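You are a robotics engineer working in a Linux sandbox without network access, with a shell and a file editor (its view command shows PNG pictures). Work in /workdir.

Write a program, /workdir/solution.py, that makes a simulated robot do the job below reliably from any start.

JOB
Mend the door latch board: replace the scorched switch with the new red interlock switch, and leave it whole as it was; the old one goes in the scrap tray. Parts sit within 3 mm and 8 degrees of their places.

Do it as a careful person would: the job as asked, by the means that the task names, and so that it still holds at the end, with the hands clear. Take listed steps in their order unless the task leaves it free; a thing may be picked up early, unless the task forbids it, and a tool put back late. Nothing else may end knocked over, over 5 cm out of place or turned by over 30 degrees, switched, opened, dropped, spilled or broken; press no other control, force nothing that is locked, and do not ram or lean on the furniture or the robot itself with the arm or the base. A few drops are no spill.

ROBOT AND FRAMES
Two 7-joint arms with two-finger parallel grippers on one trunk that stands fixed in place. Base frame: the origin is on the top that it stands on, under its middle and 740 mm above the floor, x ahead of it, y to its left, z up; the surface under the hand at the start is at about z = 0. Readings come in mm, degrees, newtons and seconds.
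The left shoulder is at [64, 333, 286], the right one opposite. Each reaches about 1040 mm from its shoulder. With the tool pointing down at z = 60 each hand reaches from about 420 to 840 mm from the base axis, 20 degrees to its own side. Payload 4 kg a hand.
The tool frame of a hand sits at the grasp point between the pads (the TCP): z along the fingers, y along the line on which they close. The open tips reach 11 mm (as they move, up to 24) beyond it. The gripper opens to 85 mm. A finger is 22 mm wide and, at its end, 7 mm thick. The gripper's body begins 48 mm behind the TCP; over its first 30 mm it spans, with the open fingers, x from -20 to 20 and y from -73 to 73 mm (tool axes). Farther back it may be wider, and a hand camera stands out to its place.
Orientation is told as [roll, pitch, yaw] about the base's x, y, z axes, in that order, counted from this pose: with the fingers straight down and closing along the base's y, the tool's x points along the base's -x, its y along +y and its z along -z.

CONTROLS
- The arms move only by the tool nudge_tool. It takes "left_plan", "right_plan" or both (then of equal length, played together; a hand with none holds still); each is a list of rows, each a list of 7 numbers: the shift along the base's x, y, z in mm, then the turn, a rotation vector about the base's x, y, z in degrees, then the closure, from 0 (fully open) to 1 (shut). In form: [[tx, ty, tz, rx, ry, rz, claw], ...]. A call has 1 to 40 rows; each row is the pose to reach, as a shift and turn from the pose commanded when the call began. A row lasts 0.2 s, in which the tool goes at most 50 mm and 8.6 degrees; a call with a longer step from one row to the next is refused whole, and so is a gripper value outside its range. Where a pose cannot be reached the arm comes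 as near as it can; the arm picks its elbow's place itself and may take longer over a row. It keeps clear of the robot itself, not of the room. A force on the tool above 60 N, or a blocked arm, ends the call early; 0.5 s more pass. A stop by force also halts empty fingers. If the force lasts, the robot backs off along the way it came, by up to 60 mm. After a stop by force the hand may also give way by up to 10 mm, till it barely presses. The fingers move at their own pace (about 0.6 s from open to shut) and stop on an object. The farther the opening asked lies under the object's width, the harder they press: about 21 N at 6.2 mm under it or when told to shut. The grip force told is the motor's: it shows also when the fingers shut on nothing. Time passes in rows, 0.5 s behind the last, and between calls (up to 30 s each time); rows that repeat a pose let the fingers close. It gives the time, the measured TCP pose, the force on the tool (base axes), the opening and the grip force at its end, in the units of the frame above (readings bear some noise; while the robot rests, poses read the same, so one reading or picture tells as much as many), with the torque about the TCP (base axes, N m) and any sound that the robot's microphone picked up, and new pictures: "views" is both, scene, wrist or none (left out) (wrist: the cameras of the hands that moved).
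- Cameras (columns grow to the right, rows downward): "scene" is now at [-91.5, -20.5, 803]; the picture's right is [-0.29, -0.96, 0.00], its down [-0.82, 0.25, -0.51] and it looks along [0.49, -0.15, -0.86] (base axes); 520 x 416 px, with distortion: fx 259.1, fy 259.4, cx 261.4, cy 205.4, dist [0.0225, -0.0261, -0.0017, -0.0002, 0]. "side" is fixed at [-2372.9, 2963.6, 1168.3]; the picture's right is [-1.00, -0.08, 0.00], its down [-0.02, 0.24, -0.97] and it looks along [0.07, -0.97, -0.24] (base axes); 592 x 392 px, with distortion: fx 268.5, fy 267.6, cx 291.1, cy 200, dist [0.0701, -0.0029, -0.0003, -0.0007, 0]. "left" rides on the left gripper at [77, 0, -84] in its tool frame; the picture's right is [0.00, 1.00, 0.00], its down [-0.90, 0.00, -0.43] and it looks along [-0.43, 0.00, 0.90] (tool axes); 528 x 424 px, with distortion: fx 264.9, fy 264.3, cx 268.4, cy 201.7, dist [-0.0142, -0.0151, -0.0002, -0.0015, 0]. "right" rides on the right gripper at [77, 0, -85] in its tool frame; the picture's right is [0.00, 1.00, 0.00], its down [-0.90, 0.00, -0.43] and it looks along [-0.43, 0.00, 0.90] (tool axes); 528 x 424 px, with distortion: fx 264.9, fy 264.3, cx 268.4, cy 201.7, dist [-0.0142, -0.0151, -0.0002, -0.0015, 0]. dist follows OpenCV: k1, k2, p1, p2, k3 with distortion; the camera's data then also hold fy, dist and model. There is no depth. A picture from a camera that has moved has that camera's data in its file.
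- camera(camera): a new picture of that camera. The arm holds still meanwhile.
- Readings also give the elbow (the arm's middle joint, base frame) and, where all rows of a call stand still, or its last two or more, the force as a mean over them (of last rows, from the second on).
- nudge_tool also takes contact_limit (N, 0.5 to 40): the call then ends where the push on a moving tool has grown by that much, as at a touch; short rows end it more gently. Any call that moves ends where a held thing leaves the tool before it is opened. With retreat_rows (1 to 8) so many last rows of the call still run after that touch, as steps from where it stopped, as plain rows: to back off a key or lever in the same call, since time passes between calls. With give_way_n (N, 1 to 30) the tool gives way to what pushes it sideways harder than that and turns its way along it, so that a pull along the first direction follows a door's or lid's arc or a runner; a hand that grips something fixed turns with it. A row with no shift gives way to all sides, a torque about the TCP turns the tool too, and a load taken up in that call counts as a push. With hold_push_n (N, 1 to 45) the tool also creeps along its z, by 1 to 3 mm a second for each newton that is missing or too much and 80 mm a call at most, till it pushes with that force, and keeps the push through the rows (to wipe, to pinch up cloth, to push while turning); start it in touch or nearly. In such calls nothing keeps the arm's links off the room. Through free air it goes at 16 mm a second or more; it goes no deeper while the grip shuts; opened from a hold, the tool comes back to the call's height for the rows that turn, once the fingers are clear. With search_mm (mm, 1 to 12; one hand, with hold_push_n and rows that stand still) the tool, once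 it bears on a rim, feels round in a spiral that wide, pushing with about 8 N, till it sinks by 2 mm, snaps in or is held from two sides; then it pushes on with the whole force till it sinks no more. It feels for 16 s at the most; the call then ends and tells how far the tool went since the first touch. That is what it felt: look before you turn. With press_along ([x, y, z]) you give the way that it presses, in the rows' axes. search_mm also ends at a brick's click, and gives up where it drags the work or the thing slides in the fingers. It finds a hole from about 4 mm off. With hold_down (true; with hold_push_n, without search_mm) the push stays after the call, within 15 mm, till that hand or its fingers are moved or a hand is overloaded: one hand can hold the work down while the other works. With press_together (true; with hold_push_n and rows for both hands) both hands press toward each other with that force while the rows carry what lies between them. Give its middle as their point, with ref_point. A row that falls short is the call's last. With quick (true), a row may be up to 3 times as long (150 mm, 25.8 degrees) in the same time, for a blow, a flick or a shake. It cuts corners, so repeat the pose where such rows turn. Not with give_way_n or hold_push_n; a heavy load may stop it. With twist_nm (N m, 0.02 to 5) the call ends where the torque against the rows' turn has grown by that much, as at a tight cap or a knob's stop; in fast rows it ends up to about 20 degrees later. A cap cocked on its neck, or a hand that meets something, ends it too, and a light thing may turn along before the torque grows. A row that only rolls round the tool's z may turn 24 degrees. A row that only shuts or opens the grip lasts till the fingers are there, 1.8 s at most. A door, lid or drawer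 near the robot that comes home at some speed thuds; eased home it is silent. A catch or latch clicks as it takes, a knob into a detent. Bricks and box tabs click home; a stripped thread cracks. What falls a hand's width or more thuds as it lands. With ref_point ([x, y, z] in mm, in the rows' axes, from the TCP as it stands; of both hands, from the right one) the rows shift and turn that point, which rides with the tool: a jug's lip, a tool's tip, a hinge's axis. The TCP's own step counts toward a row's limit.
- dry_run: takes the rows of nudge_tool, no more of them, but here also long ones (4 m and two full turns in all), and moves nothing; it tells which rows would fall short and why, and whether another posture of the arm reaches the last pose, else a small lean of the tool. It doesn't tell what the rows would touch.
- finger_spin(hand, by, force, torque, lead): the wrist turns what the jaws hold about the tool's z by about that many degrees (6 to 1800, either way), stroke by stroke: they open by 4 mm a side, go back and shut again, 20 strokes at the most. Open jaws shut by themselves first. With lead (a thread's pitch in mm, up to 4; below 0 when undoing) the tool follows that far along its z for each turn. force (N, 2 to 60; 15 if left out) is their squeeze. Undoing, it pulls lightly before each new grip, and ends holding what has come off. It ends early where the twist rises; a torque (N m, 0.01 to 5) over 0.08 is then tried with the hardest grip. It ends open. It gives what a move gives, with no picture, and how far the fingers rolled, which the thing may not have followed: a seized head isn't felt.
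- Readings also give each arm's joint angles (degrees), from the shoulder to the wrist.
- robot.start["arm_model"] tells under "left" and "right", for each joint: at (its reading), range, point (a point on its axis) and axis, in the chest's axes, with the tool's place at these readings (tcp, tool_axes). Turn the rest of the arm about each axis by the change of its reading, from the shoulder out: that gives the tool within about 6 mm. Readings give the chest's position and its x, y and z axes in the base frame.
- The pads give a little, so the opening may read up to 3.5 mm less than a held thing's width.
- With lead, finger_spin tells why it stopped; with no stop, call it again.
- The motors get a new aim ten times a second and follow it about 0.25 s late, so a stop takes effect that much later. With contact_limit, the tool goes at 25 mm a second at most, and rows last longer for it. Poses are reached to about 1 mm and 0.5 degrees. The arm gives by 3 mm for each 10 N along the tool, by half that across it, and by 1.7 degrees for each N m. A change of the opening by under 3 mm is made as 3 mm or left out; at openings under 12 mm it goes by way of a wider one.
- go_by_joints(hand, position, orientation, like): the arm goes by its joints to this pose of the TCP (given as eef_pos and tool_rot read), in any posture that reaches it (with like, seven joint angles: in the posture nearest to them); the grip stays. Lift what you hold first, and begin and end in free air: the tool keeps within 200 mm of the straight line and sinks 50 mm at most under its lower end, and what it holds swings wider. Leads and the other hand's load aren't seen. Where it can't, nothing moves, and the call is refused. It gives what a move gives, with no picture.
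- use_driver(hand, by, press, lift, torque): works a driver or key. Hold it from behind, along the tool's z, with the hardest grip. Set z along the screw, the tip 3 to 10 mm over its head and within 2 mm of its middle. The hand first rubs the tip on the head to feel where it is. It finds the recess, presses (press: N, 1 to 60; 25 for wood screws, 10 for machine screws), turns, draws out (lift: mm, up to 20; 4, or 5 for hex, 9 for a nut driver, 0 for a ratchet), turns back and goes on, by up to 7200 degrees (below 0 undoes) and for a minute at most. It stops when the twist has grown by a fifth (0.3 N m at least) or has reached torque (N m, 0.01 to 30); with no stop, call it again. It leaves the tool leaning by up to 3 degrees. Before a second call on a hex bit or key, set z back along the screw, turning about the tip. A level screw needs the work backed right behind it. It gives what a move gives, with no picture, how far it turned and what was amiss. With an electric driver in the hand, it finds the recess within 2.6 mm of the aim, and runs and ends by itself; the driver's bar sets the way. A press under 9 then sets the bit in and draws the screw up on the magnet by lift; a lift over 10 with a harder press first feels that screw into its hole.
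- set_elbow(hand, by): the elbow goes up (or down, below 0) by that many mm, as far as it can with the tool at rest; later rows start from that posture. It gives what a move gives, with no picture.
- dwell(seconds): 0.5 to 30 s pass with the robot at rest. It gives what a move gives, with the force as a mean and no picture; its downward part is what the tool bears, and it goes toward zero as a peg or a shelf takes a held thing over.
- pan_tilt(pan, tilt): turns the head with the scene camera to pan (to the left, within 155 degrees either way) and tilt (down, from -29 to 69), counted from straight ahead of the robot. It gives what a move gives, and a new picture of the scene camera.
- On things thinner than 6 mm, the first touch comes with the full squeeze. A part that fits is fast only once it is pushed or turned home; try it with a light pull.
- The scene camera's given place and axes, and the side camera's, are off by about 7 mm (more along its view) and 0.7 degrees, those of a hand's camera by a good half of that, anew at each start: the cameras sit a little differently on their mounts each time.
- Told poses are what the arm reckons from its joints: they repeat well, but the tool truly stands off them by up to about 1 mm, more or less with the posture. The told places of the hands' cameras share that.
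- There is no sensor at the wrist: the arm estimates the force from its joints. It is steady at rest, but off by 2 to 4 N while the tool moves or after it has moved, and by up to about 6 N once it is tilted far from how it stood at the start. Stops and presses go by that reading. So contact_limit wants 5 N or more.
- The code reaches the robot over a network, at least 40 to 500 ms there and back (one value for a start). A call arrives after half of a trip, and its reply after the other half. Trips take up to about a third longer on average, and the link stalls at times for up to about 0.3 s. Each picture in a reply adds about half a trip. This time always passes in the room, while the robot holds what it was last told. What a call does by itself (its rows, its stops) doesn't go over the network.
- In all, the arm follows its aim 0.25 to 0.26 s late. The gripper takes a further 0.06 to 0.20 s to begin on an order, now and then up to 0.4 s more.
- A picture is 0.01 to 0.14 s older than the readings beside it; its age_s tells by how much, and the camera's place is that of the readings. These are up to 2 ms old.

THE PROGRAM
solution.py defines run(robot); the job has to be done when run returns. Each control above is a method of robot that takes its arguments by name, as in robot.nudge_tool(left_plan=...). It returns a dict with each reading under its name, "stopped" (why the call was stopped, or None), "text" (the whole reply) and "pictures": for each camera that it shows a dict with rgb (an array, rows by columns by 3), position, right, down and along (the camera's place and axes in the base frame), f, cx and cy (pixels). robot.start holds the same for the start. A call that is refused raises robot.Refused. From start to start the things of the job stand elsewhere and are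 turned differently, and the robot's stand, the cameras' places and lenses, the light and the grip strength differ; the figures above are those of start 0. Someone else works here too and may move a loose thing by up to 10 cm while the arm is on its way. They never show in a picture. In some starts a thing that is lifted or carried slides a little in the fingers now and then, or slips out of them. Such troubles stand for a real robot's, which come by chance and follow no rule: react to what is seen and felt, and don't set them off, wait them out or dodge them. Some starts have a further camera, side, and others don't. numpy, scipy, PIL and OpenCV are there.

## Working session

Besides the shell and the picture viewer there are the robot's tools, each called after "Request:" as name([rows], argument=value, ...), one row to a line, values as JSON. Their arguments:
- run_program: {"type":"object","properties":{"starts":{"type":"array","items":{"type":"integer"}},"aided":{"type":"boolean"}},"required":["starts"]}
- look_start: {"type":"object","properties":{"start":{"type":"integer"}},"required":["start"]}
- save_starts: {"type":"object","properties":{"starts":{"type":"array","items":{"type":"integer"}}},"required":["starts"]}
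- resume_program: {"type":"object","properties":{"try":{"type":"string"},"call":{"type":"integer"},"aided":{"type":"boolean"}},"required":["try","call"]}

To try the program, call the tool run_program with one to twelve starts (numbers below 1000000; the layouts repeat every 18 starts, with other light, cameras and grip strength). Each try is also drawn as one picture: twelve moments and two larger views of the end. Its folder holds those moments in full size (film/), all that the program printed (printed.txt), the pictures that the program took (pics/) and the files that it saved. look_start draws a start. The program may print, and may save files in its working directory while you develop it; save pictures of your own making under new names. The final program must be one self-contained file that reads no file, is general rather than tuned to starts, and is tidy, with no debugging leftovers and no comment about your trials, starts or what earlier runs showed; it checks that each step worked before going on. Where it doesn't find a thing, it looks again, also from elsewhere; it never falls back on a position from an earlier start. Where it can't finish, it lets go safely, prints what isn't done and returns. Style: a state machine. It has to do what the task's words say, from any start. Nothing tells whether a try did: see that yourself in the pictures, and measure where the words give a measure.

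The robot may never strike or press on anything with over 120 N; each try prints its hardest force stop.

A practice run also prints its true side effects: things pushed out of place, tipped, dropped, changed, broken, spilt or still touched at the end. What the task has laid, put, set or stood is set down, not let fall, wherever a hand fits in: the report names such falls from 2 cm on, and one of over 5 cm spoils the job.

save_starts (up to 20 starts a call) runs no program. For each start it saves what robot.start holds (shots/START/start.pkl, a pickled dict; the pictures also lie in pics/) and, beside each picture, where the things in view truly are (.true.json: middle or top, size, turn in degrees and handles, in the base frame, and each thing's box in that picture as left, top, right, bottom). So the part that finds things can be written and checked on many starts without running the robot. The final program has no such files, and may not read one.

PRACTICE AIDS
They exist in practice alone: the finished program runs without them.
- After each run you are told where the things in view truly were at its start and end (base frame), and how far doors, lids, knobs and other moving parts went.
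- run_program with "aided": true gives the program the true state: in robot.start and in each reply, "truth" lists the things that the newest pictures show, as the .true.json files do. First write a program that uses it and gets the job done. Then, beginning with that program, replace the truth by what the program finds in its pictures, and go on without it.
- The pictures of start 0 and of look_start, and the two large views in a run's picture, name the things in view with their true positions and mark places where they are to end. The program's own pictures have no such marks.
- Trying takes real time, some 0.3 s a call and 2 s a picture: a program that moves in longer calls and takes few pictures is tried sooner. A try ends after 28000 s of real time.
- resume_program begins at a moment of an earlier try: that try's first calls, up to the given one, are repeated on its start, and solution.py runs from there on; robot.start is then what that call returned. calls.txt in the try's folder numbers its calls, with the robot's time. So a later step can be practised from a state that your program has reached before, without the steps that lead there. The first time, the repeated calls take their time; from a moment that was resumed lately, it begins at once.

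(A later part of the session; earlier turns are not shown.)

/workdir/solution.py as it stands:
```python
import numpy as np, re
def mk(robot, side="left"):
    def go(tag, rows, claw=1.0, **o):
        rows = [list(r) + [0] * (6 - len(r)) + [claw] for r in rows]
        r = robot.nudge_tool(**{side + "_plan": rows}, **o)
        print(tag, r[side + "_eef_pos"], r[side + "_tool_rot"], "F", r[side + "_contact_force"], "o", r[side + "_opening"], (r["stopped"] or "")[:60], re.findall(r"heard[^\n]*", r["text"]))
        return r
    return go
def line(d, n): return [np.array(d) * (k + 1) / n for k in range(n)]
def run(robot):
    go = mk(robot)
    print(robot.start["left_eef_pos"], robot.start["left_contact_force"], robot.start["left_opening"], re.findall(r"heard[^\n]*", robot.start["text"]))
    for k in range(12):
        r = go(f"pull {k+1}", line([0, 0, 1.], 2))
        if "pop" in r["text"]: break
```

View /workdir/view/t.png

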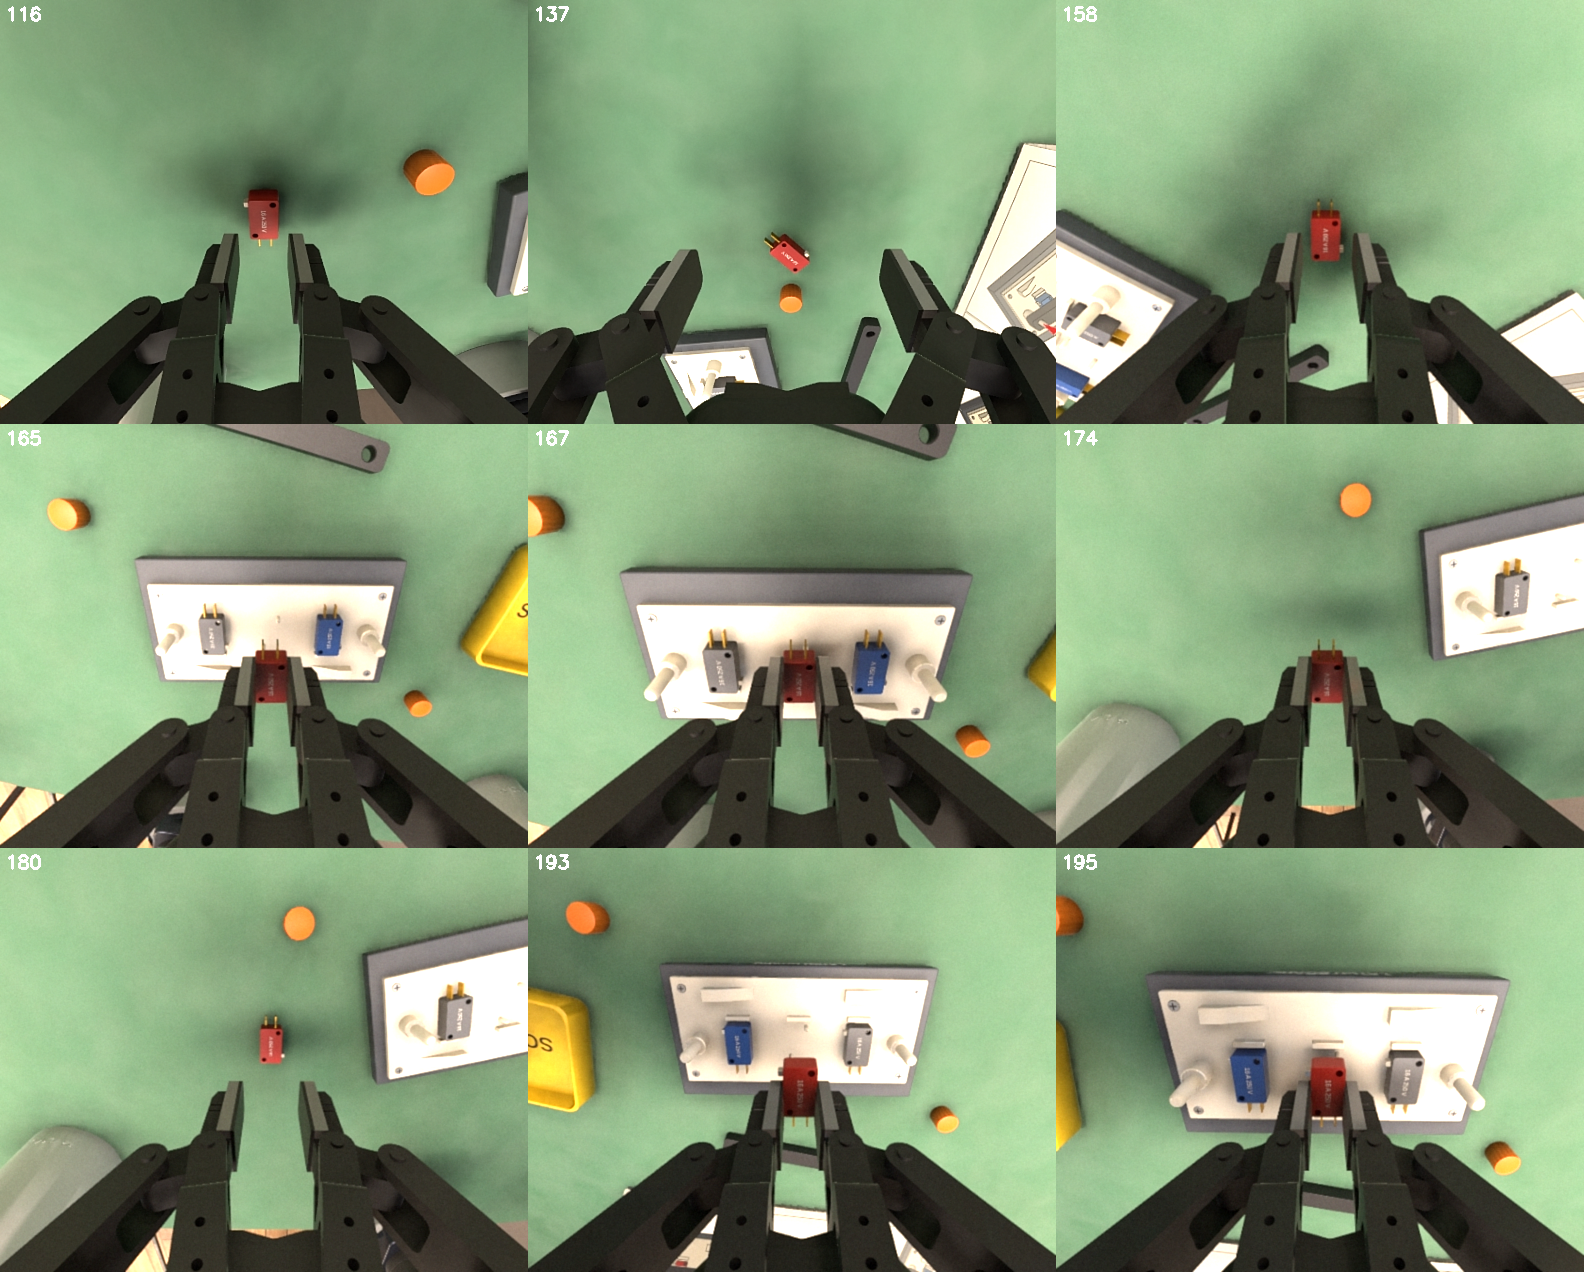

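```bash
cd /workdir && ls && cat build.sh && wc -l src/*.py && cat src/f_job.py
```

```text
__pycache__
build.sh
dev
pics
runs
shots
solution.py
src
start0
view
#!/bin/bash
cd /workdir; cat src/[a-z]_*.py > solution.py
[ "$1" = final ] || cat dev/debug.py >> solution.py
[ -f dev/scn_$1.py ] && cat dev/scn_$1.py >> solution.py
python3 -m py_compile solution.py && wc -l solution.py
  123 src/a_geometry.py
  242 src/b_seeing.py
  319 src/c_things.py
  380 src/d_arm.py
  213 src/e_room.py
  574 src/f_job.py
 1851 total


# -------------------------------------------------------------------------------- job

HOVER = 100.0           # TCP height for carrying and for a close look
LOAD_HEIGHT = 68.0      # a carried part clears the board with its lowest corner this high
CAP_PUSHES = (8.0, 14.0)    # how far the aim goes past the touch; a stretched arm gives more
MOST_TROUBLES = 14      # on end, with no part brought to its place in between
MOST_STEPS = 200


class State(Enum):
    PREPARE = auto()
    SEARCH = auto()
    EXAMINE = auto()
    SET_RIGHT = auto()
    REMOVE_CAP = auto()
    REMOVE_BAR = auto()
    SCRAP_OLD = auto()
    FIT_SWITCH = auto()
    FIT_BAR = auto()
    FIT_CAP = auto()
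    PRESS_CAP = auto()
    INSPECT = auto()
    RECOVER = auto()
    GIVE_UP = auto()
    WITHDRAW = auto()
    END = auto()


HEADWAY = (State.REMOVE_CAP, State.REMOVE_BAR, State.SCRAP_OLD,
           State.FIT_SWITCH, State.FIT_BAR, State.FIT_CAP)


def cheapest(options, *extra_costs):
    """Of (cost, option) pairs the one that costs least once its extra costs are counted in."""
    best = (np.inf, None)
    for cost, option in sorted(options, key=first):
        if cost >= best[0]:
            break
        for extra_cost in extra_costs:
            if cost < best[0]:
                cost += extra_cost(option)
        if cost < best[0]:
            best = (cost, option)
    return best


class Job:
    """The state machine: each state does one step and checks it; what is known names the next."""

    def __init__(self, robot):
        self.robot = robot
        self.room = Room([np.zeros(3)] + [Linkage(robot.start, side).foot for side in SIDES])
        self.arms = [Arm(robot, side, self.room) for side in SIDES]
        self.arm = min(self.arms, key=lambda arm: abs(arm.pose.p[1]))
        self.stations = [0.65 * (self.arms[0].pose.p + self.arms[1].pose.p) / 2.0]
        self.steps = 0
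        self.troubles = []      # the arm and the pose it tried, for each since the last headway
        self.inspected = False

    def run(self):
        steps = {
            State.PREPARE: self.prepare, State.SEARCH: self.search,
            State.EXAMINE: self.examine, State.SET_RIGHT: self.set_right,
            State.REMOVE_CAP: self.remove_cap, State.REMOVE_BAR: self.remove_bar,
            State.SCRAP_OLD: self.scrap_old, State.FIT_SWITCH: self.fit_switch,
            State.FIT_BAR: self.fit_bar, State.FIT_CAP: self.fit_cap,
            State.PRESS_CAP: self.press_cap, State.INSPECT: self.inspect,
            State.RECOVER: self.recover, State.GIVE_UP: self.give_up, State.WITHDRAW: self.withdraw}
        state = State.PREPARE
        while state is not State.END:
            self.steps += 1
            try:
                steps[state]()
                state = self.after_success(state)
            except (Trouble, self.robot.Refused) as trouble:
                print(f"{state.name}: {trouble}")
                tried = self.arm.goal if isinstance(trouble, OutOfReach) else self.arm.aim
                self.troubles.append((self.arm, tried))
                state = self.after_trouble(state)
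        undone = self.undone()
        print("Not done: " + "; ".join(undone) if undone else "The latch board is mended.")

    def after_success(self, state):
        room = self.room
        if state in (State.GIVE_UP, State.WITHDRAW):
            return State.WITHDRAW if state is State.GIVE_UP else State.END
        if state in HEADWAY:
            self.troubles.clear()
        if self.steps > MOST_STEPS:
            return State.GIVE_UP
        if room.lost():
            return State.SEARCH
        if room.doubtful():
            return State.EXAMINE
        if room.astray():
            return State.SET_RIGHT
        if room.new.place is not Place.BOARD:
            if any(cap.place is Place.BOARD for cap in room.caps):
                return State.REMOVE_CAP
            if room.bar.place is Place.BOARD:
                return State.REMOVE_BAR
        if room.old.place is not Place.TRAY:
            return State.SCRAP_OLD
        if room.new.place is not Place.BOARD:
            return State.FIT_SWITCH
        if room.bar.place is not Place.BOARD:
            return State.FIT_BAR
        if any(cap.place is Place.BOARD and not cap.fast for cap in room.caps):
            return State.PRESS_CAP
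        if any(cap.place is not Place.BOARD for cap in room.caps):
            return State.FIT_CAP
        return State.WITHDRAW if self.inspected else State.INSPECT

    def after_trouble(self, state):
        if state in (State.GIVE_UP, State.WITHDRAW):
            return self.after_success(state)
        return State.RECOVER if len(self.troubles) < MOST_TROUBLES else State.GIVE_UP

    def undone(self):
        room = self.room
        undone = [f"the {part.name} is not on the board" for part in room.kept
                  if part.place is not Place.BOARD]
        undone += [f"a {cap.name} is not pushed home" for cap in room.caps
                   if cap.place is Place.BOARD and not cap.fast]
        if room.old.place is not Place.TRAY:
            undone.append(f"the {room.old.name} is not in the scrap tray")
        return undone or ([] if self.inspected else ["the last inspection"])

    # states

    def prepare(self):
        for arm in self.arms:
            arm.rise_to(HIGH)
        self.engage(self.arm)
        self.survey(self.stations[0])

    def search(self):
        thing = self.room.lost()[0]
        if thing.pose is not None:
            for view in self.views_of(thing.pose.p, 230.0):
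                self.room.search(thing, [view], thing.pose.p, 1.5 * SEARCH_RADIUS)
                if not thing.lost:
                    return
        self.survey(self.next_station())
        if thing.lost:
            raise Trouble(f"the {thing.name} is not to be seen")

    def examine(self):
        part = self.room.doubtful()[0]
        self.engage(self.arm_for(part.centre))
        self.calibrate()
        self.arm.set_opening(FULL_OPENING)
        views = list(self.views_of(part.centre, 82.0, ahead=-45.0))
        if len(views) < 2:
            raise Trouble(f"no camera can be brought near the {part.name}")
        self.room.examine(part, views)

    def set_right(self):
        """Brings a fallen part onto the mat, or a quarter turn nearer to upright."""
        part = self.room.astray()[0]
        wrong_side_up = part.turns_to_upright(part.pose.R) > 0
        turn_over = (wrong_side_up and part is not self.room.bar
                     and not self.room.board.is_under(part.centre))
        spots = self.room.free_spots(part, self.room.board.pose.p)
        self.take(part, spots, Part.turning_holds if turn_over else Part.holds)
        self.put_on_mat(spots, topple=wrong_side_up and part is self.room.bar)

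    def remove_cap(self):
        cap = next(cap for cap in self.room.caps if cap.place is Place.BOARD)
        cap.fast = False
        self.lay_aside(cap)

    def remove_bar(self):
        self.lay_aside(self.room.bar)

    def scrap_old(self):
        tray, old = self.room.tray, self.room.old
        spots = [(0.0, Pose.of_thing(TRAY_FLOOR * UP, yaw)) for yaw in range(0, 360, 30)]
        self.take(old, on(tray, spots))
        spot_in_tray = self.carry_to(tray, spots)[0]
        self.set_down(tray.pose @ spot_in_tray)
        self.let_go(Place.TRAY)
        self.check_scrapped([self.look_from_above()])

    def fit_switch(self):
        self.fit(self.room.new)

    def fit_bar(self):
        self.fit(self.room.bar)

    def fit_cap(self):
        self.fit(next(cap for cap in self.room.caps if cap.place is not Place.BOARD))

    def press_cap(self):
        """Presses a cap that has not snapped on with the tips of the shut fingers."""
        cap = next(cap for cap in self.room.caps if cap.place is Place.BOARD and not cap.fast)
        hold = self.hover_over(cap, [(0.0, cap.pose)])
        arm, planned = self.arm, cap.pose @ hold.taking
        lowest_edge = PAD_HALF_WIDTH * -np.sign(round(planned.tilt))
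        top = cap.pose.at_height(cap.corners[:, 2].max()).p
        tool = tips_at(top, planned.yaw, planned.tilt) @ Pose([-lowest_edge, 0.0, 0.0])
        arm.set_opening(0.0)
        arm.straight(tool.shifted(12.0 * UP), 3.0, contact_limit=TOUCH)
        touch = arm.straight(tool.shifted(-6.0 * UP), 1.0, contact_limit=TOUCH)
        if not touch["stopped"] or arm.pose.p[2] > tool.p[2] + 4.0:
            cap.lose()
            raise Trouble(f"the {cap.name} does not stand as high as it should")
        cap.fast = arm.push_down(25.0)
        arm.rise_to(HOVER, 10.0)
        arm.set_opening(hold.width + FINGER_PLAY)
        self.check_seated(cap, arm.look())
        if not cap.fast:
            raise Trouble(f"the {cap.name} was not pushed hard enough")

    def inspect(self):
        """A last look at the scrap tray and at the caps, which hold bar and switch down."""
        room = self.room
        self.check_scrapped(self.views_of(room.tray.pose.p, 180.0))
        self.engage(self.arm_for(room.board.pose.p))
        self.calibrate()
        views = list(self.views_of(room.board.pose.p, 130.0, ahead=35.0, count=2))
        if not views:
            raise Trouble("no camera can be brought over the board")
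        for cap in room.caps:
            self.check_seated(cap, *views)
        self.inspected = True

    def recover(self):
        """Gets the hand empty and clear, so that any step can follow."""
        arm = self.arm
        if arm.folded:
            return
        if not arm.load:
            arm.set_opening(max(arm.opening + 4.0, 20.0))
        arm.rise_to(HOVER, 10.0)
        if arm.load:
            self.put_on_mat(self.room.free_spots(arm.load, arm.pose.p))

    def give_up(self):
        arm = self.arm
        if arm.load:
            arm.straight(arm.aim.at_height(10.0), 3.0, contact_limit=TOUCH)
            self.let_go(Place.LOOSE)

    def withdraw(self):
        if not self.arm.folded:
            self.arm.rise_to(HOVER + 50.0)

    # looking

    def engage(self, arm):
        for other in self.arms:
            if other is not arm:
                other.fold()
        self.arm = arm
        arm.unfold()

    def arm_for(self, point):
        """The working arm, unless the other one is clearly better placed to look at a point."""
        def awkwardness(arm):
            distance = flat_distance(point, arm.linkage.shoulder)
            return abs(distance - 430.0) + 150.0 * (arm is not self.arm)

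        return min(self.arms, key=awkwardness)

    def views_of(self, point, z, ahead=0.0, count=4):
        """Views of a point from several sides, each taken when it is asked for."""
        self.engage(self.arm_for(point))
        return self.arm.look_from(self.arm.viewpoints(point, z, ahead, count))

    def look_from_above(self):
        self.arm.rise_to(HOVER, 10.0)
        return self.arm.look()

    def survey(self, station):
        views = list(self.views_of(station, HIGH))
        self.room.map_mat(views)
        for thing in self.room.lost() if self.room.mat.any() and views else []:
            self.room.search(thing, views, station, 500.0)

    def next_station(self):
        """A place over bare mat, within reach and well off those looked from so far."""
        points = self.room.mat_points[::8, ::8].reshape(-1, 3)
        within_reach = np.linalg.norm(points, axis=1) < 520.0
        points = points[within_reach & (self.room.free_room(points) > 70.0)]
        if not len(points):
            return self.stations[0]
        apart = np.min([flat_distance(points, station) for station in self.stations], axis=0)
        self.stations.append(points[np.abs(apart - 260.0).argmin()])
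        return self.stations[-1]

    def calibrate(self):
        """Finds, once, the camera's true place on the hand from views of the white plate."""
        arm, board = self.arm, self.room.board
        if arm.calibrated:
            return
        views = list(arm.look_from(arm.viewpoints(board.pose.p, 130.0, 35.0, 4, sway=25.0)))
        if len(views) < 2:
            raise Trouble(f"the {arm.side} camera cannot be brought over the board")
        places = []
        for view in views:
            self.room.search(board, [view], board.pose.p, SEARCH_RADIUS)
            places.append(board.pose.p)
        guess = Pose(np.mean(places, axis=0), board.pose.R)
        fit = fit_outline(views, BOARD, guess, (10, 10, 0, 0, 0, 5),
                          mount_spread=(4, 4, 7, 0.1, 0.1, 0.1), reaches=(20, 12, 6, 3, 2, 2))
        if fit.support < WELL_MATCHED or not fit.mount.is_near(Pose(), 30.0, 2.5):
            board.lose()
            raise Trouble("the views of the latch board do not agree")
        for view in views:
            view.camera = view.camera @ fit.mount
        self.room.note(board, fit.pose, views)
        arm.mount, arm.calibrated = fit.mount, True

    def past_load(self, view):
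        return view.without([self.arm.load_pose(view.tool).apply(self.arm.load.shape.corners)])

    def measure_hold(self, view):
        """Measures how the part sits between the fingers."""
        arm, part = self.arm, self.arm.load
        hidden_sides = part is not self.room.bar     # the fingers cover them, and centre the part
        spread = (4, 0.08, 0, 0, 0, 0) if hidden_sides else (4, 1, 0, 0, 3, 1)
        fit = fit_outline([view], part.shape, arm.load_pose(view.tool), spread,
                          axes=turn(view.tool.yaw * UP))
        if fit.support < 0.3:
            raise Trouble(f"the {part.name} sits badly in the fingers")
        tool = fit.pose.inverse() @ view.tool
        arm.hold = Hold(tool, tool, arm.hold.width)

    def check_seated(self, part, *views):
        for view in views:
            self.room.measure(self.room.board, view)
            spread = (2, 2, 0, 0, 0, 0 if part.shape is CAP else 2)
            fit = fit_outline([view], part.shape, part.pose, spread, reaches=(4, 2, 2))
            if fit.support > MATCHED and part.distance_from(fit.pose) < 2.5:
                return
        part.lose()
        raise Trouble(f"the {part.name} is not seen in its place")

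    def check_scrapped(self, views):
        tray, old = self.room.tray, self.room.old
        for view in views:
            score, pose = spot([view], SCORCHED, tray.pose.p, 60.0, TRAY_FLOOR, tray.is_under)
            if score > SCRAPPED:
                old.pose = pose
                return
        old.lose()
        raise Trouble(f"the {old.name} is not seen in the tray")

    # planning

    def effort(self, arm, tool):
        """How hard it is to work at a tool pose and see from there, and how it went before."""
        if np.any(self.room.gap(tool.apply(HAND_BALLS[:, :3])) < HAND_BALLS[:, 3] + 2.0):
            return np.inf
        effort = arm.posture(tool)[0]
        on_the_way = [levelled(tool).at_height(HOVER)]
        if is_steep(tool):
            on_the_way += [tool.at_height(LEAN_HEIGHT), levelled(tool).at_height(LEAN_HEIGHT)]
        for pose in on_the_way:
            if effort < np.inf:
                effort = max(effort, arm.posture(pose)[0])
        if self.room.board.is_under(tool.p):
            effort += self.room.board.gap(tool.apply(HAND_BALLS[-1, :3]) * [1, 1, 0]) / 60.0
        for troubled_arm, pose in self.troubles:
            if troubled_arm is arm and flat_distance(pose.p, tool.p) < 30.0:
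                effort += 2.0 if pose.apart(tool)[1] < 8.0 else 0.7
        return effort

    def best_target(self, arm, putting, targets, yaw):
        """The easiest of the targets for a hand that comes turned to `yaw`, with its cost."""
        return cheapest(targets, lambda target: abs(wrap(target.yaw + putting.yaw - yaw)) / 360.0,
                        lambda target: self.effort(arm, target @ putting))

    def best_grasp(self, part, targets, ways=Part.holds):
        """The easiest arm and hold for taking a part to one of the targets; None if none."""
        def taking_cost(grasp):
            arm, hold = grasp
            tool = part.pose @ hold.taking
            return abs(wrap(tool.yaw - arm.pose.yaw)) / 360.0 + self.effort(arm, tool)

        def putting_cost(grasp):
            arm, hold = grasp
            return self.best_target(arm, hold.putting, targets, (part.pose @ hold.taking).yaw)[0]

        holds = ways(part, lambda points: self.room.gap(points, but=part))
        grasps = [(cost + 2.0 * (arm is not self.arm), (arm, hold))
                  for arm in self.arms for cost, hold in holds]
        return cheapest(grasps, taking_cost, putting_cost)[1]

    # handling

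    def lay_aside(self, part):
        spots = self.room.free_spots(part, part.centre)
        self.take(part, spots)
        self.put_on_mat(spots)

    def take(self, part, targets, ways=Part.holds):
        """Takes a part up for one of the targets, or else moves it to where that is easier."""
        stuck = part.place is Place.LOOSE and part.fumbles > 2
        if not stuck and self.best_grasp(part, targets, ways):
            self.pick(part, targets, ways)
            return
        goal = min(targets, key=first)[1].p if targets else part.centre
        spots = [(cost + abs(wrap(spot.yaw - 100.0 * len(self.troubles))) / 90.0, spot)
                 for cost, spot in self.room.free_spots(part, goal)]
        if stuck or part.place is Place.LOOSE and not self.best_grasp(part, spots):
            self.push_clear(part)
        else:
            self.pick(part, spots)
            self.put_on_mat(spots)
        raise Trouble(f"the {part.name} had to be moved first")

    def hover_over(self, part, targets, ways=Part.holds):
        """Brings a hand over a part, measures where that is now, and gives the hold for it."""
        for _ in range(5):
            grasp = self.best_grasp(part, targets, ways)
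            if not grasp:
                if part.place is Place.LOOSE:
                    part.lose()
                raise Trouble(f"no hand can reach the {part.name}")
            arm, hold = grasp
            self.engage(arm)
            if not arm.calibrated:
                self.calibrate()
                continue
            planned = part.pose @ hold.taking
            arm.travel(planned.at_height(HOVER))
            arm.set_opening(hold.width + FINGER_PLAY)
            self.room.measure(self.room.board if part.place is Place.BOARD else part, arm.look())
            if planned.is_near(part.pose @ hold.taking, 15.0, 10.0):
                return hold
        raise Trouble(f"the {part.name} does not stay put")

    def push_clear(self, part):
        """Pushes a part that the fingers cannot get round a little way into the open."""
        part.fumbles = 0
        push = self.hover_over(part, [(0.0, part.pose)], Part.pushes)
        arm, start, end = self.arm, part.pose @ push.taking, part.pose @ push.putting
        arm.set_opening(0.0)
        arm.straight(start.at_height(arm.aim.p[2]))
        part.lose()
        arm.straight(start, 3.0, contact_limit=TOUCH)
        arm.straight(end.at_height(arm.aim.p[2]), 2.0, contact_limit=TOUCH)
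        arm.rise_to(HOVER, 10.0)

    def pick(self, part, targets, ways=Part.holds):
        hold = self.hover_over(part, targets, ways)
        part.fumbles += 1
        arm, seated = self.arm, part.place is Place.BOARD
        arm.straight((part.pose @ hold.taking).shifted(20.0 * UP))
        self.room.measure(self.room.board if seated else part, arm.look())
        tool = part.pose @ hold.taking
        if flat_distance(tool.p, arm.pose.p) > 5.0:
            raise Trouble(f"the hand is not over the {part.name}")
        arm.straight(tool, 3.0, contact_limit=TOUCH)
        if arm.pose.p[2] > tool.p[2] + 2.5:
            part.lose()
            raise Trouble(f"the fingers met something above the {part.name}")
        arm.set_opening(0.0)
        if abs(arm.opening - hold.width) > 2.5:
            part.lose()
            raise Trouble(f"the fingers did not get hold of the {part.name}")
        arm.load, arm.hold = part, hold.moved(Pose(tool.local(arm.pose.p) * [1, 0, 1]))
        part.place, part.doubtful, part.fumbles = Place.HAND, not hold.keeps_level, 0
        off_the_pins = arm.aim.shifted((6.0 + part.pin_length * seated) * UP)
        arm.straight(off_the_pins, 2.0, contact_limit=35.0)
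        arm.rise_to(max(HOVER, LOAD_HEIGHT + tool.p[2] - part.corners[:, 2].min()), 10.0)

    def easiest(self, targets):
        """The target to which the load is brought most easily."""
        arm = self.arm
        target = self.best_target(arm, arm.hold.putting, targets, arm.pose.yaw)[1]
        if target is None:
            raise OutOfReach(f"the {arm.side} hand finds no place for the {arm.load.name}")
        return target

    def carry_over(self, target):
        """Carries the load over a target, and gives the view from there."""
        self.arm.travel(levelled(target @ self.arm.hold.putting).at_height(HOVER))
        return self.arm.look()

    def carry_to(self, thing, targets):
        """Carries the load over one of these poses in a thing's frame; gives it, and the view."""
        for _ in range(4):
            before, target = thing.pose, self.easiest(on(thing, targets))
            view = self.carry_over(target)
            self.room.measure(thing, self.past_load(view))
            if thing.pose.is_near(before, 15.0, 10.0):
                return before.inverse() @ target, view
        raise Trouble(f"the {thing.name} does not stay put")

    def put_on_mat(self, spots, topple=False):
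        part, target = self.arm.load, self.easiest(spots)
        self.room.use_up(target.p)
        view = self.past_load(self.carry_over(target))
        length, width = part.halves[0, :2] + 18.0
        area = flat_grid(np.arange(-length, length, 2.0), np.arange(-width, width, 2.0), 0.0)
        if view.share("green", target.apply(area)) < 0.93:
            raise Trouble(f"the place meant for the {part.name} is not free")
        self.set_down(target)
        self.let_go(Place.LOOSE)
        if topple:
            self.push_over()
        view = self.look_from_above()
        if not part.doubtful:
            self.room.measure(part, view)

    def set_down(self, target):
        """Lowers the load till it rests on the target's floor."""
        arm, part = self.arm, self.arm.load
        tool = target @ arm.hold.putting
        if is_steep(tool):
            arm.lean_to(tool)
        arm.straight(tool.at_height(min(tool.p[2] + 30.0, arm.aim.p[2])), 10.0)
        touch = arm.straight(tool.shifted(-7.0 * UP), 2.0, contact_limit=TOUCH)
        if not touch["stopped"] or arm.pose.p[2] > tool.p[2] + 12.0:
            raise Trouble(f"the {part.name} found no footing")
        part.pose = arm.load_pose(tool).shifted((arm.pose.p - tool.p) * [1, 1, 0])

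    def let_go(self, place):
        arm = self.arm
        arm.load.place, arm.load = place, None
        arm.set_opening(arm.opening + FINGER_PLAY + 2.0)

    def push_over(self):
        """Tips the bar, which stands on edge between the open fingers, onto its face."""
        arm = self.arm
        droop = PAD_HALF_WIDTH * abs(arm.aim.R[2, 0])
        tips = arm.aim.apply([0.0, 0.0, TIP_REACH])[2] - droop
        arm.straight(arm.aim.shifted((12.0 - tips) * UP))
        arm.straight(arm.aim @ Pose([0.0, arm.opening / 2.0 + 8.0, 0.0]), 2.0, contact_limit=TOUCH)

    def fit(self, part):
        """Puts a part on its pins or posts, if it can the way round that it was."""
        board = self.room.board
        seats = [(2.5 * bool(yaw), part.seat.turned(yaw)) for yaw in part.turns]
        self.take(part, on(board, seats))
        arm = self.arm
        seat, view = self.carry_to(board, seats)
        self.measure_hold(view)
        ready = (board.pose @ seat).shifted((part.pin_length + 4.0) * UP)
        arm.straight(ready @ arm.hold.putting, 3.0, contact_limit=TOUCH)
        view = arm.look()
        self.measure_hold(view)
        self.room.measure(board, self.past_load(view))

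        tool = board.pose @ seat @ arm.hold.putting
        arm.heard_snap = False
        arm.straight(tool.at_height(arm.aim.p[2]))
        arm.straight(tool.shifted(-6.0 * UP), 1.0, contact_limit=TOUCH)
        if arm.pose.p[2] > tool.p[2] + 3.5:
            arm.feel_in()
        if arm.pose.p[2] > tool.p[2] + 3.5 or flat_distance(arm.pose.p, tool.p) > 5.0:
            raise Trouble(f"the {part.name} did not go on")
        for depth in CAP_PUSHES if part in self.room.caps else ():
            if not arm.heard_snap:
                arm.push_down(depth)
        part.pose = board.pose @ part.seat
        self.let_go(Place.BOARD)
        if part in self.room.caps:
            part.fast = arm.heard_snap
        self.check_seated(part, self.look_from_above())


def on(thing, targets):
    """Targets that are given in a thing's frame, in the base frame."""
    return [(cost, thing.pose @ pose) for cost, pose in targets]


def run(robot):
    Job(robot).run()
```

```bash
cd /workdir && cat src/d_arm.py
```

```text
# ------------------------------------------------------------------------------- arms

SIDES = ("left", "right")
UPPER_ARM, FOREARM, HAND = 420.8, 314.3, 309.5
COLUMN_RADIUS = 58.0
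HAND_BALLS = np.array([     # the hand's envelope in its tool frame: x, y, z, radius
    [0, 0, -310, 50], [0, 0, -260, 50], [0, 0, -210, 50], [0, 0, -165, 50], [0, 0, -120, 48],
    [0, 0, -75, 42], [0, 35, -45, 27], [0, -35, -45, 27], [67, 0, -90, 30]], float)
FINGER_BALLS = np.array([[0, 15, 3, 20], [0, -15, 3, 20]], float)
MAST_BALLS = np.array([[0, 0, 25, 52], [0, 0, 75, 40], [5, 0, 120, 42], [-55, 0, 125, 45],
                       [-91, -10, 800, 75]]
                      + [[-10 - 0.1 * z, 0, z, 28] for z in range(160, 760, 40)], float)
HIGH = 400.0                # a TCP height that clears everything on the table
TOUCH, FIRM = 7.0, 24.0     # N
STEEP = 30.0                # beyond this tilt the arm, left to itself, swings its elbow wide
LEAN_HEIGHT = 150.0         # where the hand leans into and out of a steep tilt
INWARD = 35.0               # an arm folds and unfolds turned this far toward the middle
FOLDED = (-25.0, 40.0, 20.0)        # shoulder, elbow and wrist angles
HALF_FOLDED = (-12.0, 62.0, 58.0)
UNFOLDED = (0.0, 85.0, 95.0)


def gap_between(balls, others):
    distance = np.linalg.norm(balls[:, None, :3] - others[None, :, :3], axis=2)
    return (distance - balls[:, None, 3] - others[None, :, 3]).min()


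def is_steep(tool):
    return abs(tool.tilt) > STEEP


def levelled(tool):
    return Pose.of_tool(tool.p, tool.yaw) if is_steep(tool) else tool


def balls_along(start, end, radius, count):
    return np.c_[np.linspace(start, end, count), np.full(count, float(radius))]


class Linkage:
    """The kinematics of one arm."""

    def __init__(self, start, side):
        model = start["arm_model"][side]
        chest = Pose(start["chest position"], np.array(start["chest axes"]).T)
        self.at = np.array(model["at"])
        self.limits = np.array(model["range"])
        self.points = chest.apply(model["point"])
        self.axes = np.array(model["axis"]) @ chest.R.T
        self.axes /= np.linalg.norm(self.axes, axis=1, keepdims=True)
        tool_axes = Rotation.from_matrix(np.array(model["tool_axes"]).T).as_matrix()
        self.tool = chest @ Pose(model["tcp"], tool_axes)
        self.shoulder = np.r_[self.points[0, :2], self.points[1, 2]]
        self.foot = self.shoulder * [1, 1, 0]
        self.sense = np.sign(self.axes[0, 2])       # the two arms count their turns mirrored

    def forward(self, joints):
        """The tool's pose, and each joint's point and axis."""
        turns = turn(self.axes * (np.asarray(joints) - self.at)[:, None])
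        link, points, axes = Pose(), [], []
        for point, axis, rotation in zip(self.points, self.axes, turns):
            points.append(link.apply(point))
            axes.append(link.R @ axis)
            link = link @ Pose(point - rotation @ point, rotation)
        return link @ self.tool, np.array(points), np.array(axes)

    def upright(self, azimuth, bends, roll=0.0):
        """The posture that lies in the vertical plane at this azimuth."""
        shoulder, elbow, wrist = bends
        return np.array([azimuth * self.sense, shoulder, 0, elbow, 0, wrist, roll * self.sense])

    def inverse(self, pose, swing):
        """Joint angles for a tool pose, elbow up and swung aside by `swing`; or None."""
        span = pose.apply([0, 0, -HAND]) - self.shoulder
        length = np.linalg.norm(span)
        cosine = (length ** 2 - UPPER_ARM ** 2 - FOREARM ** 2) / (2 * UPPER_ARM * FOREARM)
        if not -0.85 < cosine < 1.0:
            return None
        elbow = np.arccos(cosine)
        shoulder = (np.arccos(span[2] / length)
                    - np.arctan2(FOREARM * np.sin(elbow), UPPER_ARM + FOREARM * cosine))
        bends = np.degrees([shoulder, elbow, np.pi - shoulder - elbow])
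        joints = self.upright(bearing(span), bends, wrap(pose.yaw - bearing(span) - 180.0))
        for _ in range(20):
            joints[2] += np.clip(swing - joints[2], -12.5, 12.5)
            tool, points, axes = self.forward(joints)
            error = np.r_[pose.p - tool.p, 300 * np.radians(turn_vector(pose.R @ tool.R.T))]
            if np.abs(error).max() < 1.0 and joints[2] == swing:
                return wrap(joints)
            jacobian = np.vstack([np.cross(axes, tool.p - points).T, 300 * axes.T])
            jacobian[:, 2] = 0.0
            step = np.degrees(np.linalg.solve(jacobian.T @ jacobian + 30 * np.eye(7),
                                              jacobian.T @ error))
            joints += step / max(1.0, np.abs(step).max() / 25.0)
        return None

    def column_balls(self):
        return balls_along(self.foot, self.shoulder, COLUMN_RADIUS, 7)

    def link_balls(self, joints):
        points = self.forward(joints)[1]
        return np.vstack([balls_along(self.shoulder, points[3], 55, 9),
                          balls_along(points[3], points[5], 48, 7)])


class Arm:
    """One arm: finds postures and ways that keep clear, and moves along them."""

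    def __init__(self, robot, side, room):
        self.robot, self.side, self.room = robot, side, room
        self.reading = dict(robot.start)
        self.linkage = Linkage(robot.start, side)
        self.inward = -INWARD * np.sign(self.linkage.shoulder[1])
        other = Linkage(robot.start, "right" if side == "left" else "left")
        self.fixed_balls = np.vstack([MAST_BALLS, other.column_balls(),
                                      other.link_balls(other.upright(-self.inward, FOLDED))])
        self.aim = self.pose            # the commanded pose, as far as it is known
        self.goal = self.pose           # where it last set out for
        self.claw = 0.0
        self.load = None                # the part in the fingers
        self.hold = None
        self.heard_snap = False
        self.folded = False
        self.mount = Pose()             # how the camera sits off its told place
        self.calibrated = False

    # readings

    def read(self, name):
        return self.reading[f"{self.side}_{name}"]

    @property
    def pose(self):
        rotation = Rotation.from_euler("xyz", self.read("tool_rot"), degrees=True)
        return Pose(self.read("eef_pos"), rotation.as_matrix() @ FINGERS_DOWN)

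    @property
    def joints(self):
        return np.array(self.read("joint angles"))

    @property
    def roll(self):
        return self.joints[6] * self.linkage.sense

    @property
    def opening(self):
        return self.read("opening")

    def load_pose(self, tool):
        return tool @ self.hold.taking.inverse()

    def look(self):
        picture = self.robot.camera(camera=self.side)["pictures"][self.side]
        return View(picture, self.pose, self.opening, self.mount)

    # planning

    def hand_clearance(self, pose):
        balls = np.vstack([HAND_BALLS, FINGER_BALLS])
        if self.load:
            ends = self.load.shape.corners[self.load.shape.corners[:, 0].argsort()[[0, -1]]]
            balls = np.vstack([balls, balls_along(*self.hold.taking.local(ends), 10, 5)])
        balls = np.c_[pose.apply(balls[:, :3]), balls[:, 3]]
        return min(gap_between(balls, self.fixed_balls),
                   gap_between(balls, self.linkage.column_balls()),
                   self.room.leaflet_gap(balls))

    def posture(self, pose):
        """The strain of the easiest posture for a pose, and its joints; (inf, None) if none."""
        best = (np.inf, None)
        hand_gap = self.hand_clearance(pose)
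        if hand_gap < 3:
            return best
        for swing in (0.0,) if is_steep(pose) else (0.0, 25.0, -25.0, 50.0, -50.0):
            if best[0] < abs(swing) / 50.0 + 0.3:
                break
            joints = self.linkage.inverse(pose, swing)
            if joints is None:
                continue
            lowest, highest = self.linkage.limits.T
            slack = np.minimum(joints - lowest, highest - joints)
            gap = min(hand_gap, gap_between(self.linkage.link_balls(joints), self.fixed_balls))
            if gap < 3 or np.any(slack < [10, 10, 10, 2, 10, 5, 15]) or joints[3] < 14:
                continue
            strain = (abs(swing) / 50.0 + max(0, 35 - gap) / 10.0 + max(0, 55 - slack[6]) / 20.0
                      + max(0, joints[3] - 136) / 3.0 + max(0, 35 - joints[3]) / 10.0
                      + max(0, 18 - abs(joints[5])) / 9.0)
            if strain < best[0]:
                best = (strain, joints)
        return best

    def polar(self, pose, roll_near):
        """A pose as azimuth and radius from the shoulder, height, wrist roll and tilt."""
        offset = pose.p - self.linkage.shoulder
        roll = roll_near + wrap(pose.yaw - bearing(offset) - 180.0 - roll_near)
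        return np.array([bearing(offset), np.hypot(*offset[:2]), pose.p[2], roll, pose.tilt])

    def from_polar(self, polar):
        azimuth, radius, z, roll, tilt = polar
        p = self.linkage.foot + radius * heading(azimuth) + z * UP
        return Pose.of_tool(p, roll + azimuth + 180.0, tilt)

    def sweep(self, start, end):
        """The poses of a move that is straight in polar terms, one to a row."""
        change = np.abs(end - start)
        length = np.linalg.norm([np.radians(change[0]) * max(start[1], end[1]), *change[1:3]])
        angle = np.hypot(end[0] + end[3] - start[0] - start[3], change[4])
        rows = int(max(length / 40.0, angle / 7.5)) + 1
        return [self.from_polar(polar) for polar in np.linspace(start, end, rows + 1)[1:]]

    def route(self, start, end):
        """The poses of a way that keeps the hand clear, going round by one point if it must."""
        ends = min(self.hand_clearance(self.from_polar(polar)) for polar in (start, end))
        wanted = min(15.0, ends - 3.0)
        azimuths = np.add.outer(np.linspace(start[0], end[0], 3), [-12, 0, 12]).ravel()
        heights = max(start[2], end[2]) + np.array([0, 120, 240])
        rolls = np.linspace(start[3], end[3], 3)
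        detours = [np.array(via) for via in itertools.product(
            azimuths, range(270, 600, 80), heights, rolls, end[4:])]
        weights = np.array([7.0, 1.0, 1.0, 1.0, 1.0])
        detours.sort(key=lambda via: np.linalg.norm((via - start) * weights)
                     + np.linalg.norm((via - end) * weights))
        for via in [None] + detours:
            if via is None:
                poses = self.sweep(start, end)
            elif self.posture(self.from_polar(via))[1] is not None:
                poses = self.sweep(start, via) + self.sweep(via, end)
            else:
                continue
            if all(self.hand_clearance(pose) >= wanted for pose in poses):
                return poses
        raise OutOfReach(f"the {self.side} hand finds no clear way")

    # moving

    def run_rows(self, poses, **options):
        rows = [[*(pose.p - self.aim.p), *turn_vector(pose.R @ self.aim.R.T), self.claw]
                for pose in poses]
        reply = self.robot.nudge_tool(**{f"{self.side}_plan": np.array(rows).tolist()}, **options)
        self.reading.update(reply)
        self.heard_snap |= "snap" in reply["text"]
        self.aim = self.pose if reply["stopped"] else poses[-1]
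        if not options and self.is_at(self.aim):
            self.aim = self.aim.toward(self.pose, 0.3)      # evens out the scatter of single moves
        self.check_load()
        if reply["stopped"] and not options:
            raise Trouble(f"the {self.side} arm met something on its way")
        return reply

    def check_load(self):
        if self.load and self.opening < 5.0:
            part, self.load = self.load, None
            part.pose = self.load_pose(self.pose)
            part.lose()
            raise Trouble(f"the {part.name} slipped out of the fingers")

    def is_at(self, pose):
        return self.pose.is_near(pose, 4.0, 2.0)

    def straight(self, goal, step=35.0, **options):
        """A short straight move in rows of `step` mm."""
        distance, angle = self.aim.apart(goal)
        rows = min(int(max(distance / step, angle / 7.5)) + 1, 40)
        poses = [self.aim.toward(goal, (row + 1) / rows) for row in range(rows)]
        return self.run_rows(poses, **options)

    def feel_in(self):
        """From a touch on the tips of pins, feels round for the holes under a light push."""
        self.run_rows([self.aim] * 2, hold_push_n=9.0, search_mm=4.0, press_along=[0, 0, -1])
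        self.aim = self.pose

    def push_down(self, depth):
        """Pushes down by `depth`, or till the push is firm, and eases off; tells if it was firm."""
        start = self.aim
        reply = self.straight(start.shifted(-depth * UP), 0.5, contact_limit=FIRM)
        self.straight(start.at_height(self.pose.p[2]), contact_limit=40.0)
        return bool(reply["stopped"])

    def rise_to(self, z, step=35.0):
        if self.aim.p[2] < z - 1.0:
            self.straight(self.aim.at_height(z), step)

    def by_joints(self, joints, pose=None):
        pose = pose or self.linkage.forward(joints)[0]
        orientation = Rotation.from_matrix(pose.R @ FINGERS_DOWN).as_euler("xyz", degrees=True)
        try:
            reply = self.robot.go_by_joints(hand=self.side, position=pose.p.tolist(),
                                            orientation=orientation.tolist(), like=joints.tolist())
        except self.robot.Refused as refusal:
            raise OutOfReach(f"the {self.side} arm cannot go to {pose.p.round()}") from refusal
        self.reading.update(reply)
        self.aim = self.pose
        self.check_load()
        if reply["stopped"]:
            raise Trouble(f"the {self.side} arm met something on its way")

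    def joints_for(self, pose):
        joints = self.posture(pose)[1]
        if joints is None:
            raise OutOfReach(f"the {self.side} hand cannot reach {pose.p.round()}")
        return joints

    def lean_to(self, pose):
        """Leans the hand over a pose by the joints, so that the elbow stays up."""
        self.rise_to(LEAN_HEIGHT, 10.0)
        self.goal = pose.at_height(self.aim.p[2])
        self.by_joints(self.joints_for(self.goal), self.goal)

    def travel(self, goal):
        """Goes through free air to a pose, and ends in about the posture planned for it."""
        if is_steep(self.aim):
            self.lean_to(levelled(self.aim))
        self.goal = goal
        joints = self.joints_for(goal)
        start = self.polar(self.aim, self.roll)
        if not self.aim.is_near(self.from_polar(start), 1.0, 1.0):
            self.straight(self.from_polar(start))
        poses = self.route(start, self.polar(goal, joints[6] * self.linkage.sense))
        for begin in range(0, len(poses), 20):
            leg = poses[begin:begin + 20]
            self.run_rows(leg)
            if not self.is_at(leg[-1]):         # the arm's own choice of posture got stuck
                self.by_joints(self.joints_for(leg[-1]), leg[-1])
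        elbow = self.linkage.forward(joints)[1][3]
        if (np.linalg.norm(self.read("elbow") - elbow) > 110
                or abs(self.joints[6] - joints[6]) > 40):
            with contextlib.suppress(OutOfReach):
                self.by_joints(joints, goal)

    def look_from(self, poses):
        """Yields a view from each pose, or from as near to it as the hand gets."""
        for pose in poses:
            with contextlib.suppress(OutOfReach):
                self.travel(pose)
            yield self.look()

    def viewpoints(self, point, z, ahead, count, sway=0.0):
        """Up to `count` poses, turned well apart, from which the camera sees a point."""
        offset = point - self.linkage.shoulder
        azimuth = bearing(offset)
        radius = np.clip(np.hypot(*offset[:2]), 270.0, 700.0 - 0.4 * z)
        centre = self.from_polar([azimuth, radius, z, 0.0, 0.0]).p
        rolls = np.linspace(-135.0, 135.0, 10) * (-1 if self.roll > 0 else 1)
        choices = []
        for roll in rolls:
            turned = Pose.of_thing(centre, azimuth + 180.0 + roll)
            poses = [Pose.of_tool(turned.apply([ahead, y, 0]), turned.yaw) for y in (-sway, sway)]
            poses = [pose for pose in poses if self.posture(pose)[0] < 3.0]
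            if poses:
                choices.append(poses)
        if not choices:
            return []
        picks = np.unique(np.linspace(0, len(choices) - 1, count).round().astype(int))
        return [choices[pick][-(order % 2)] for order, pick in enumerate(picks)]

    def set_opening(self, width):
        claw = float(np.clip(1.0 - width / FULL_OPENING, 0.0, 1.0))
        if claw != self.claw:
            self.claw = claw
            self.run_rows([self.aim] * 4)

    def fold(self):
        """Lifts the hand clear and folds the arm up over its base."""
        if self.folded:
            return
        azimuth = self.polar(self.pose, 0.0)[0]
        if azimuth / self.inward > 1.0:
            azimuth = self.inward
        self.travel(self.from_polar([azimuth, 310.0, HIGH, np.clip(self.roll, -90, 90), 0.0]))
        self.by_joints(self.linkage.upright(azimuth, HALF_FOLDED, self.roll))
        self.by_joints(self.linkage.upright(self.inward, FOLDED, self.roll))
        self.folded = True

    def unfold(self):
        if self.folded:
            for bends in (HALF_FOLDED, UNFOLDED):
                self.by_joints(self.linkage.upright(self.inward, bends, self.roll))
            self.folded = False
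```

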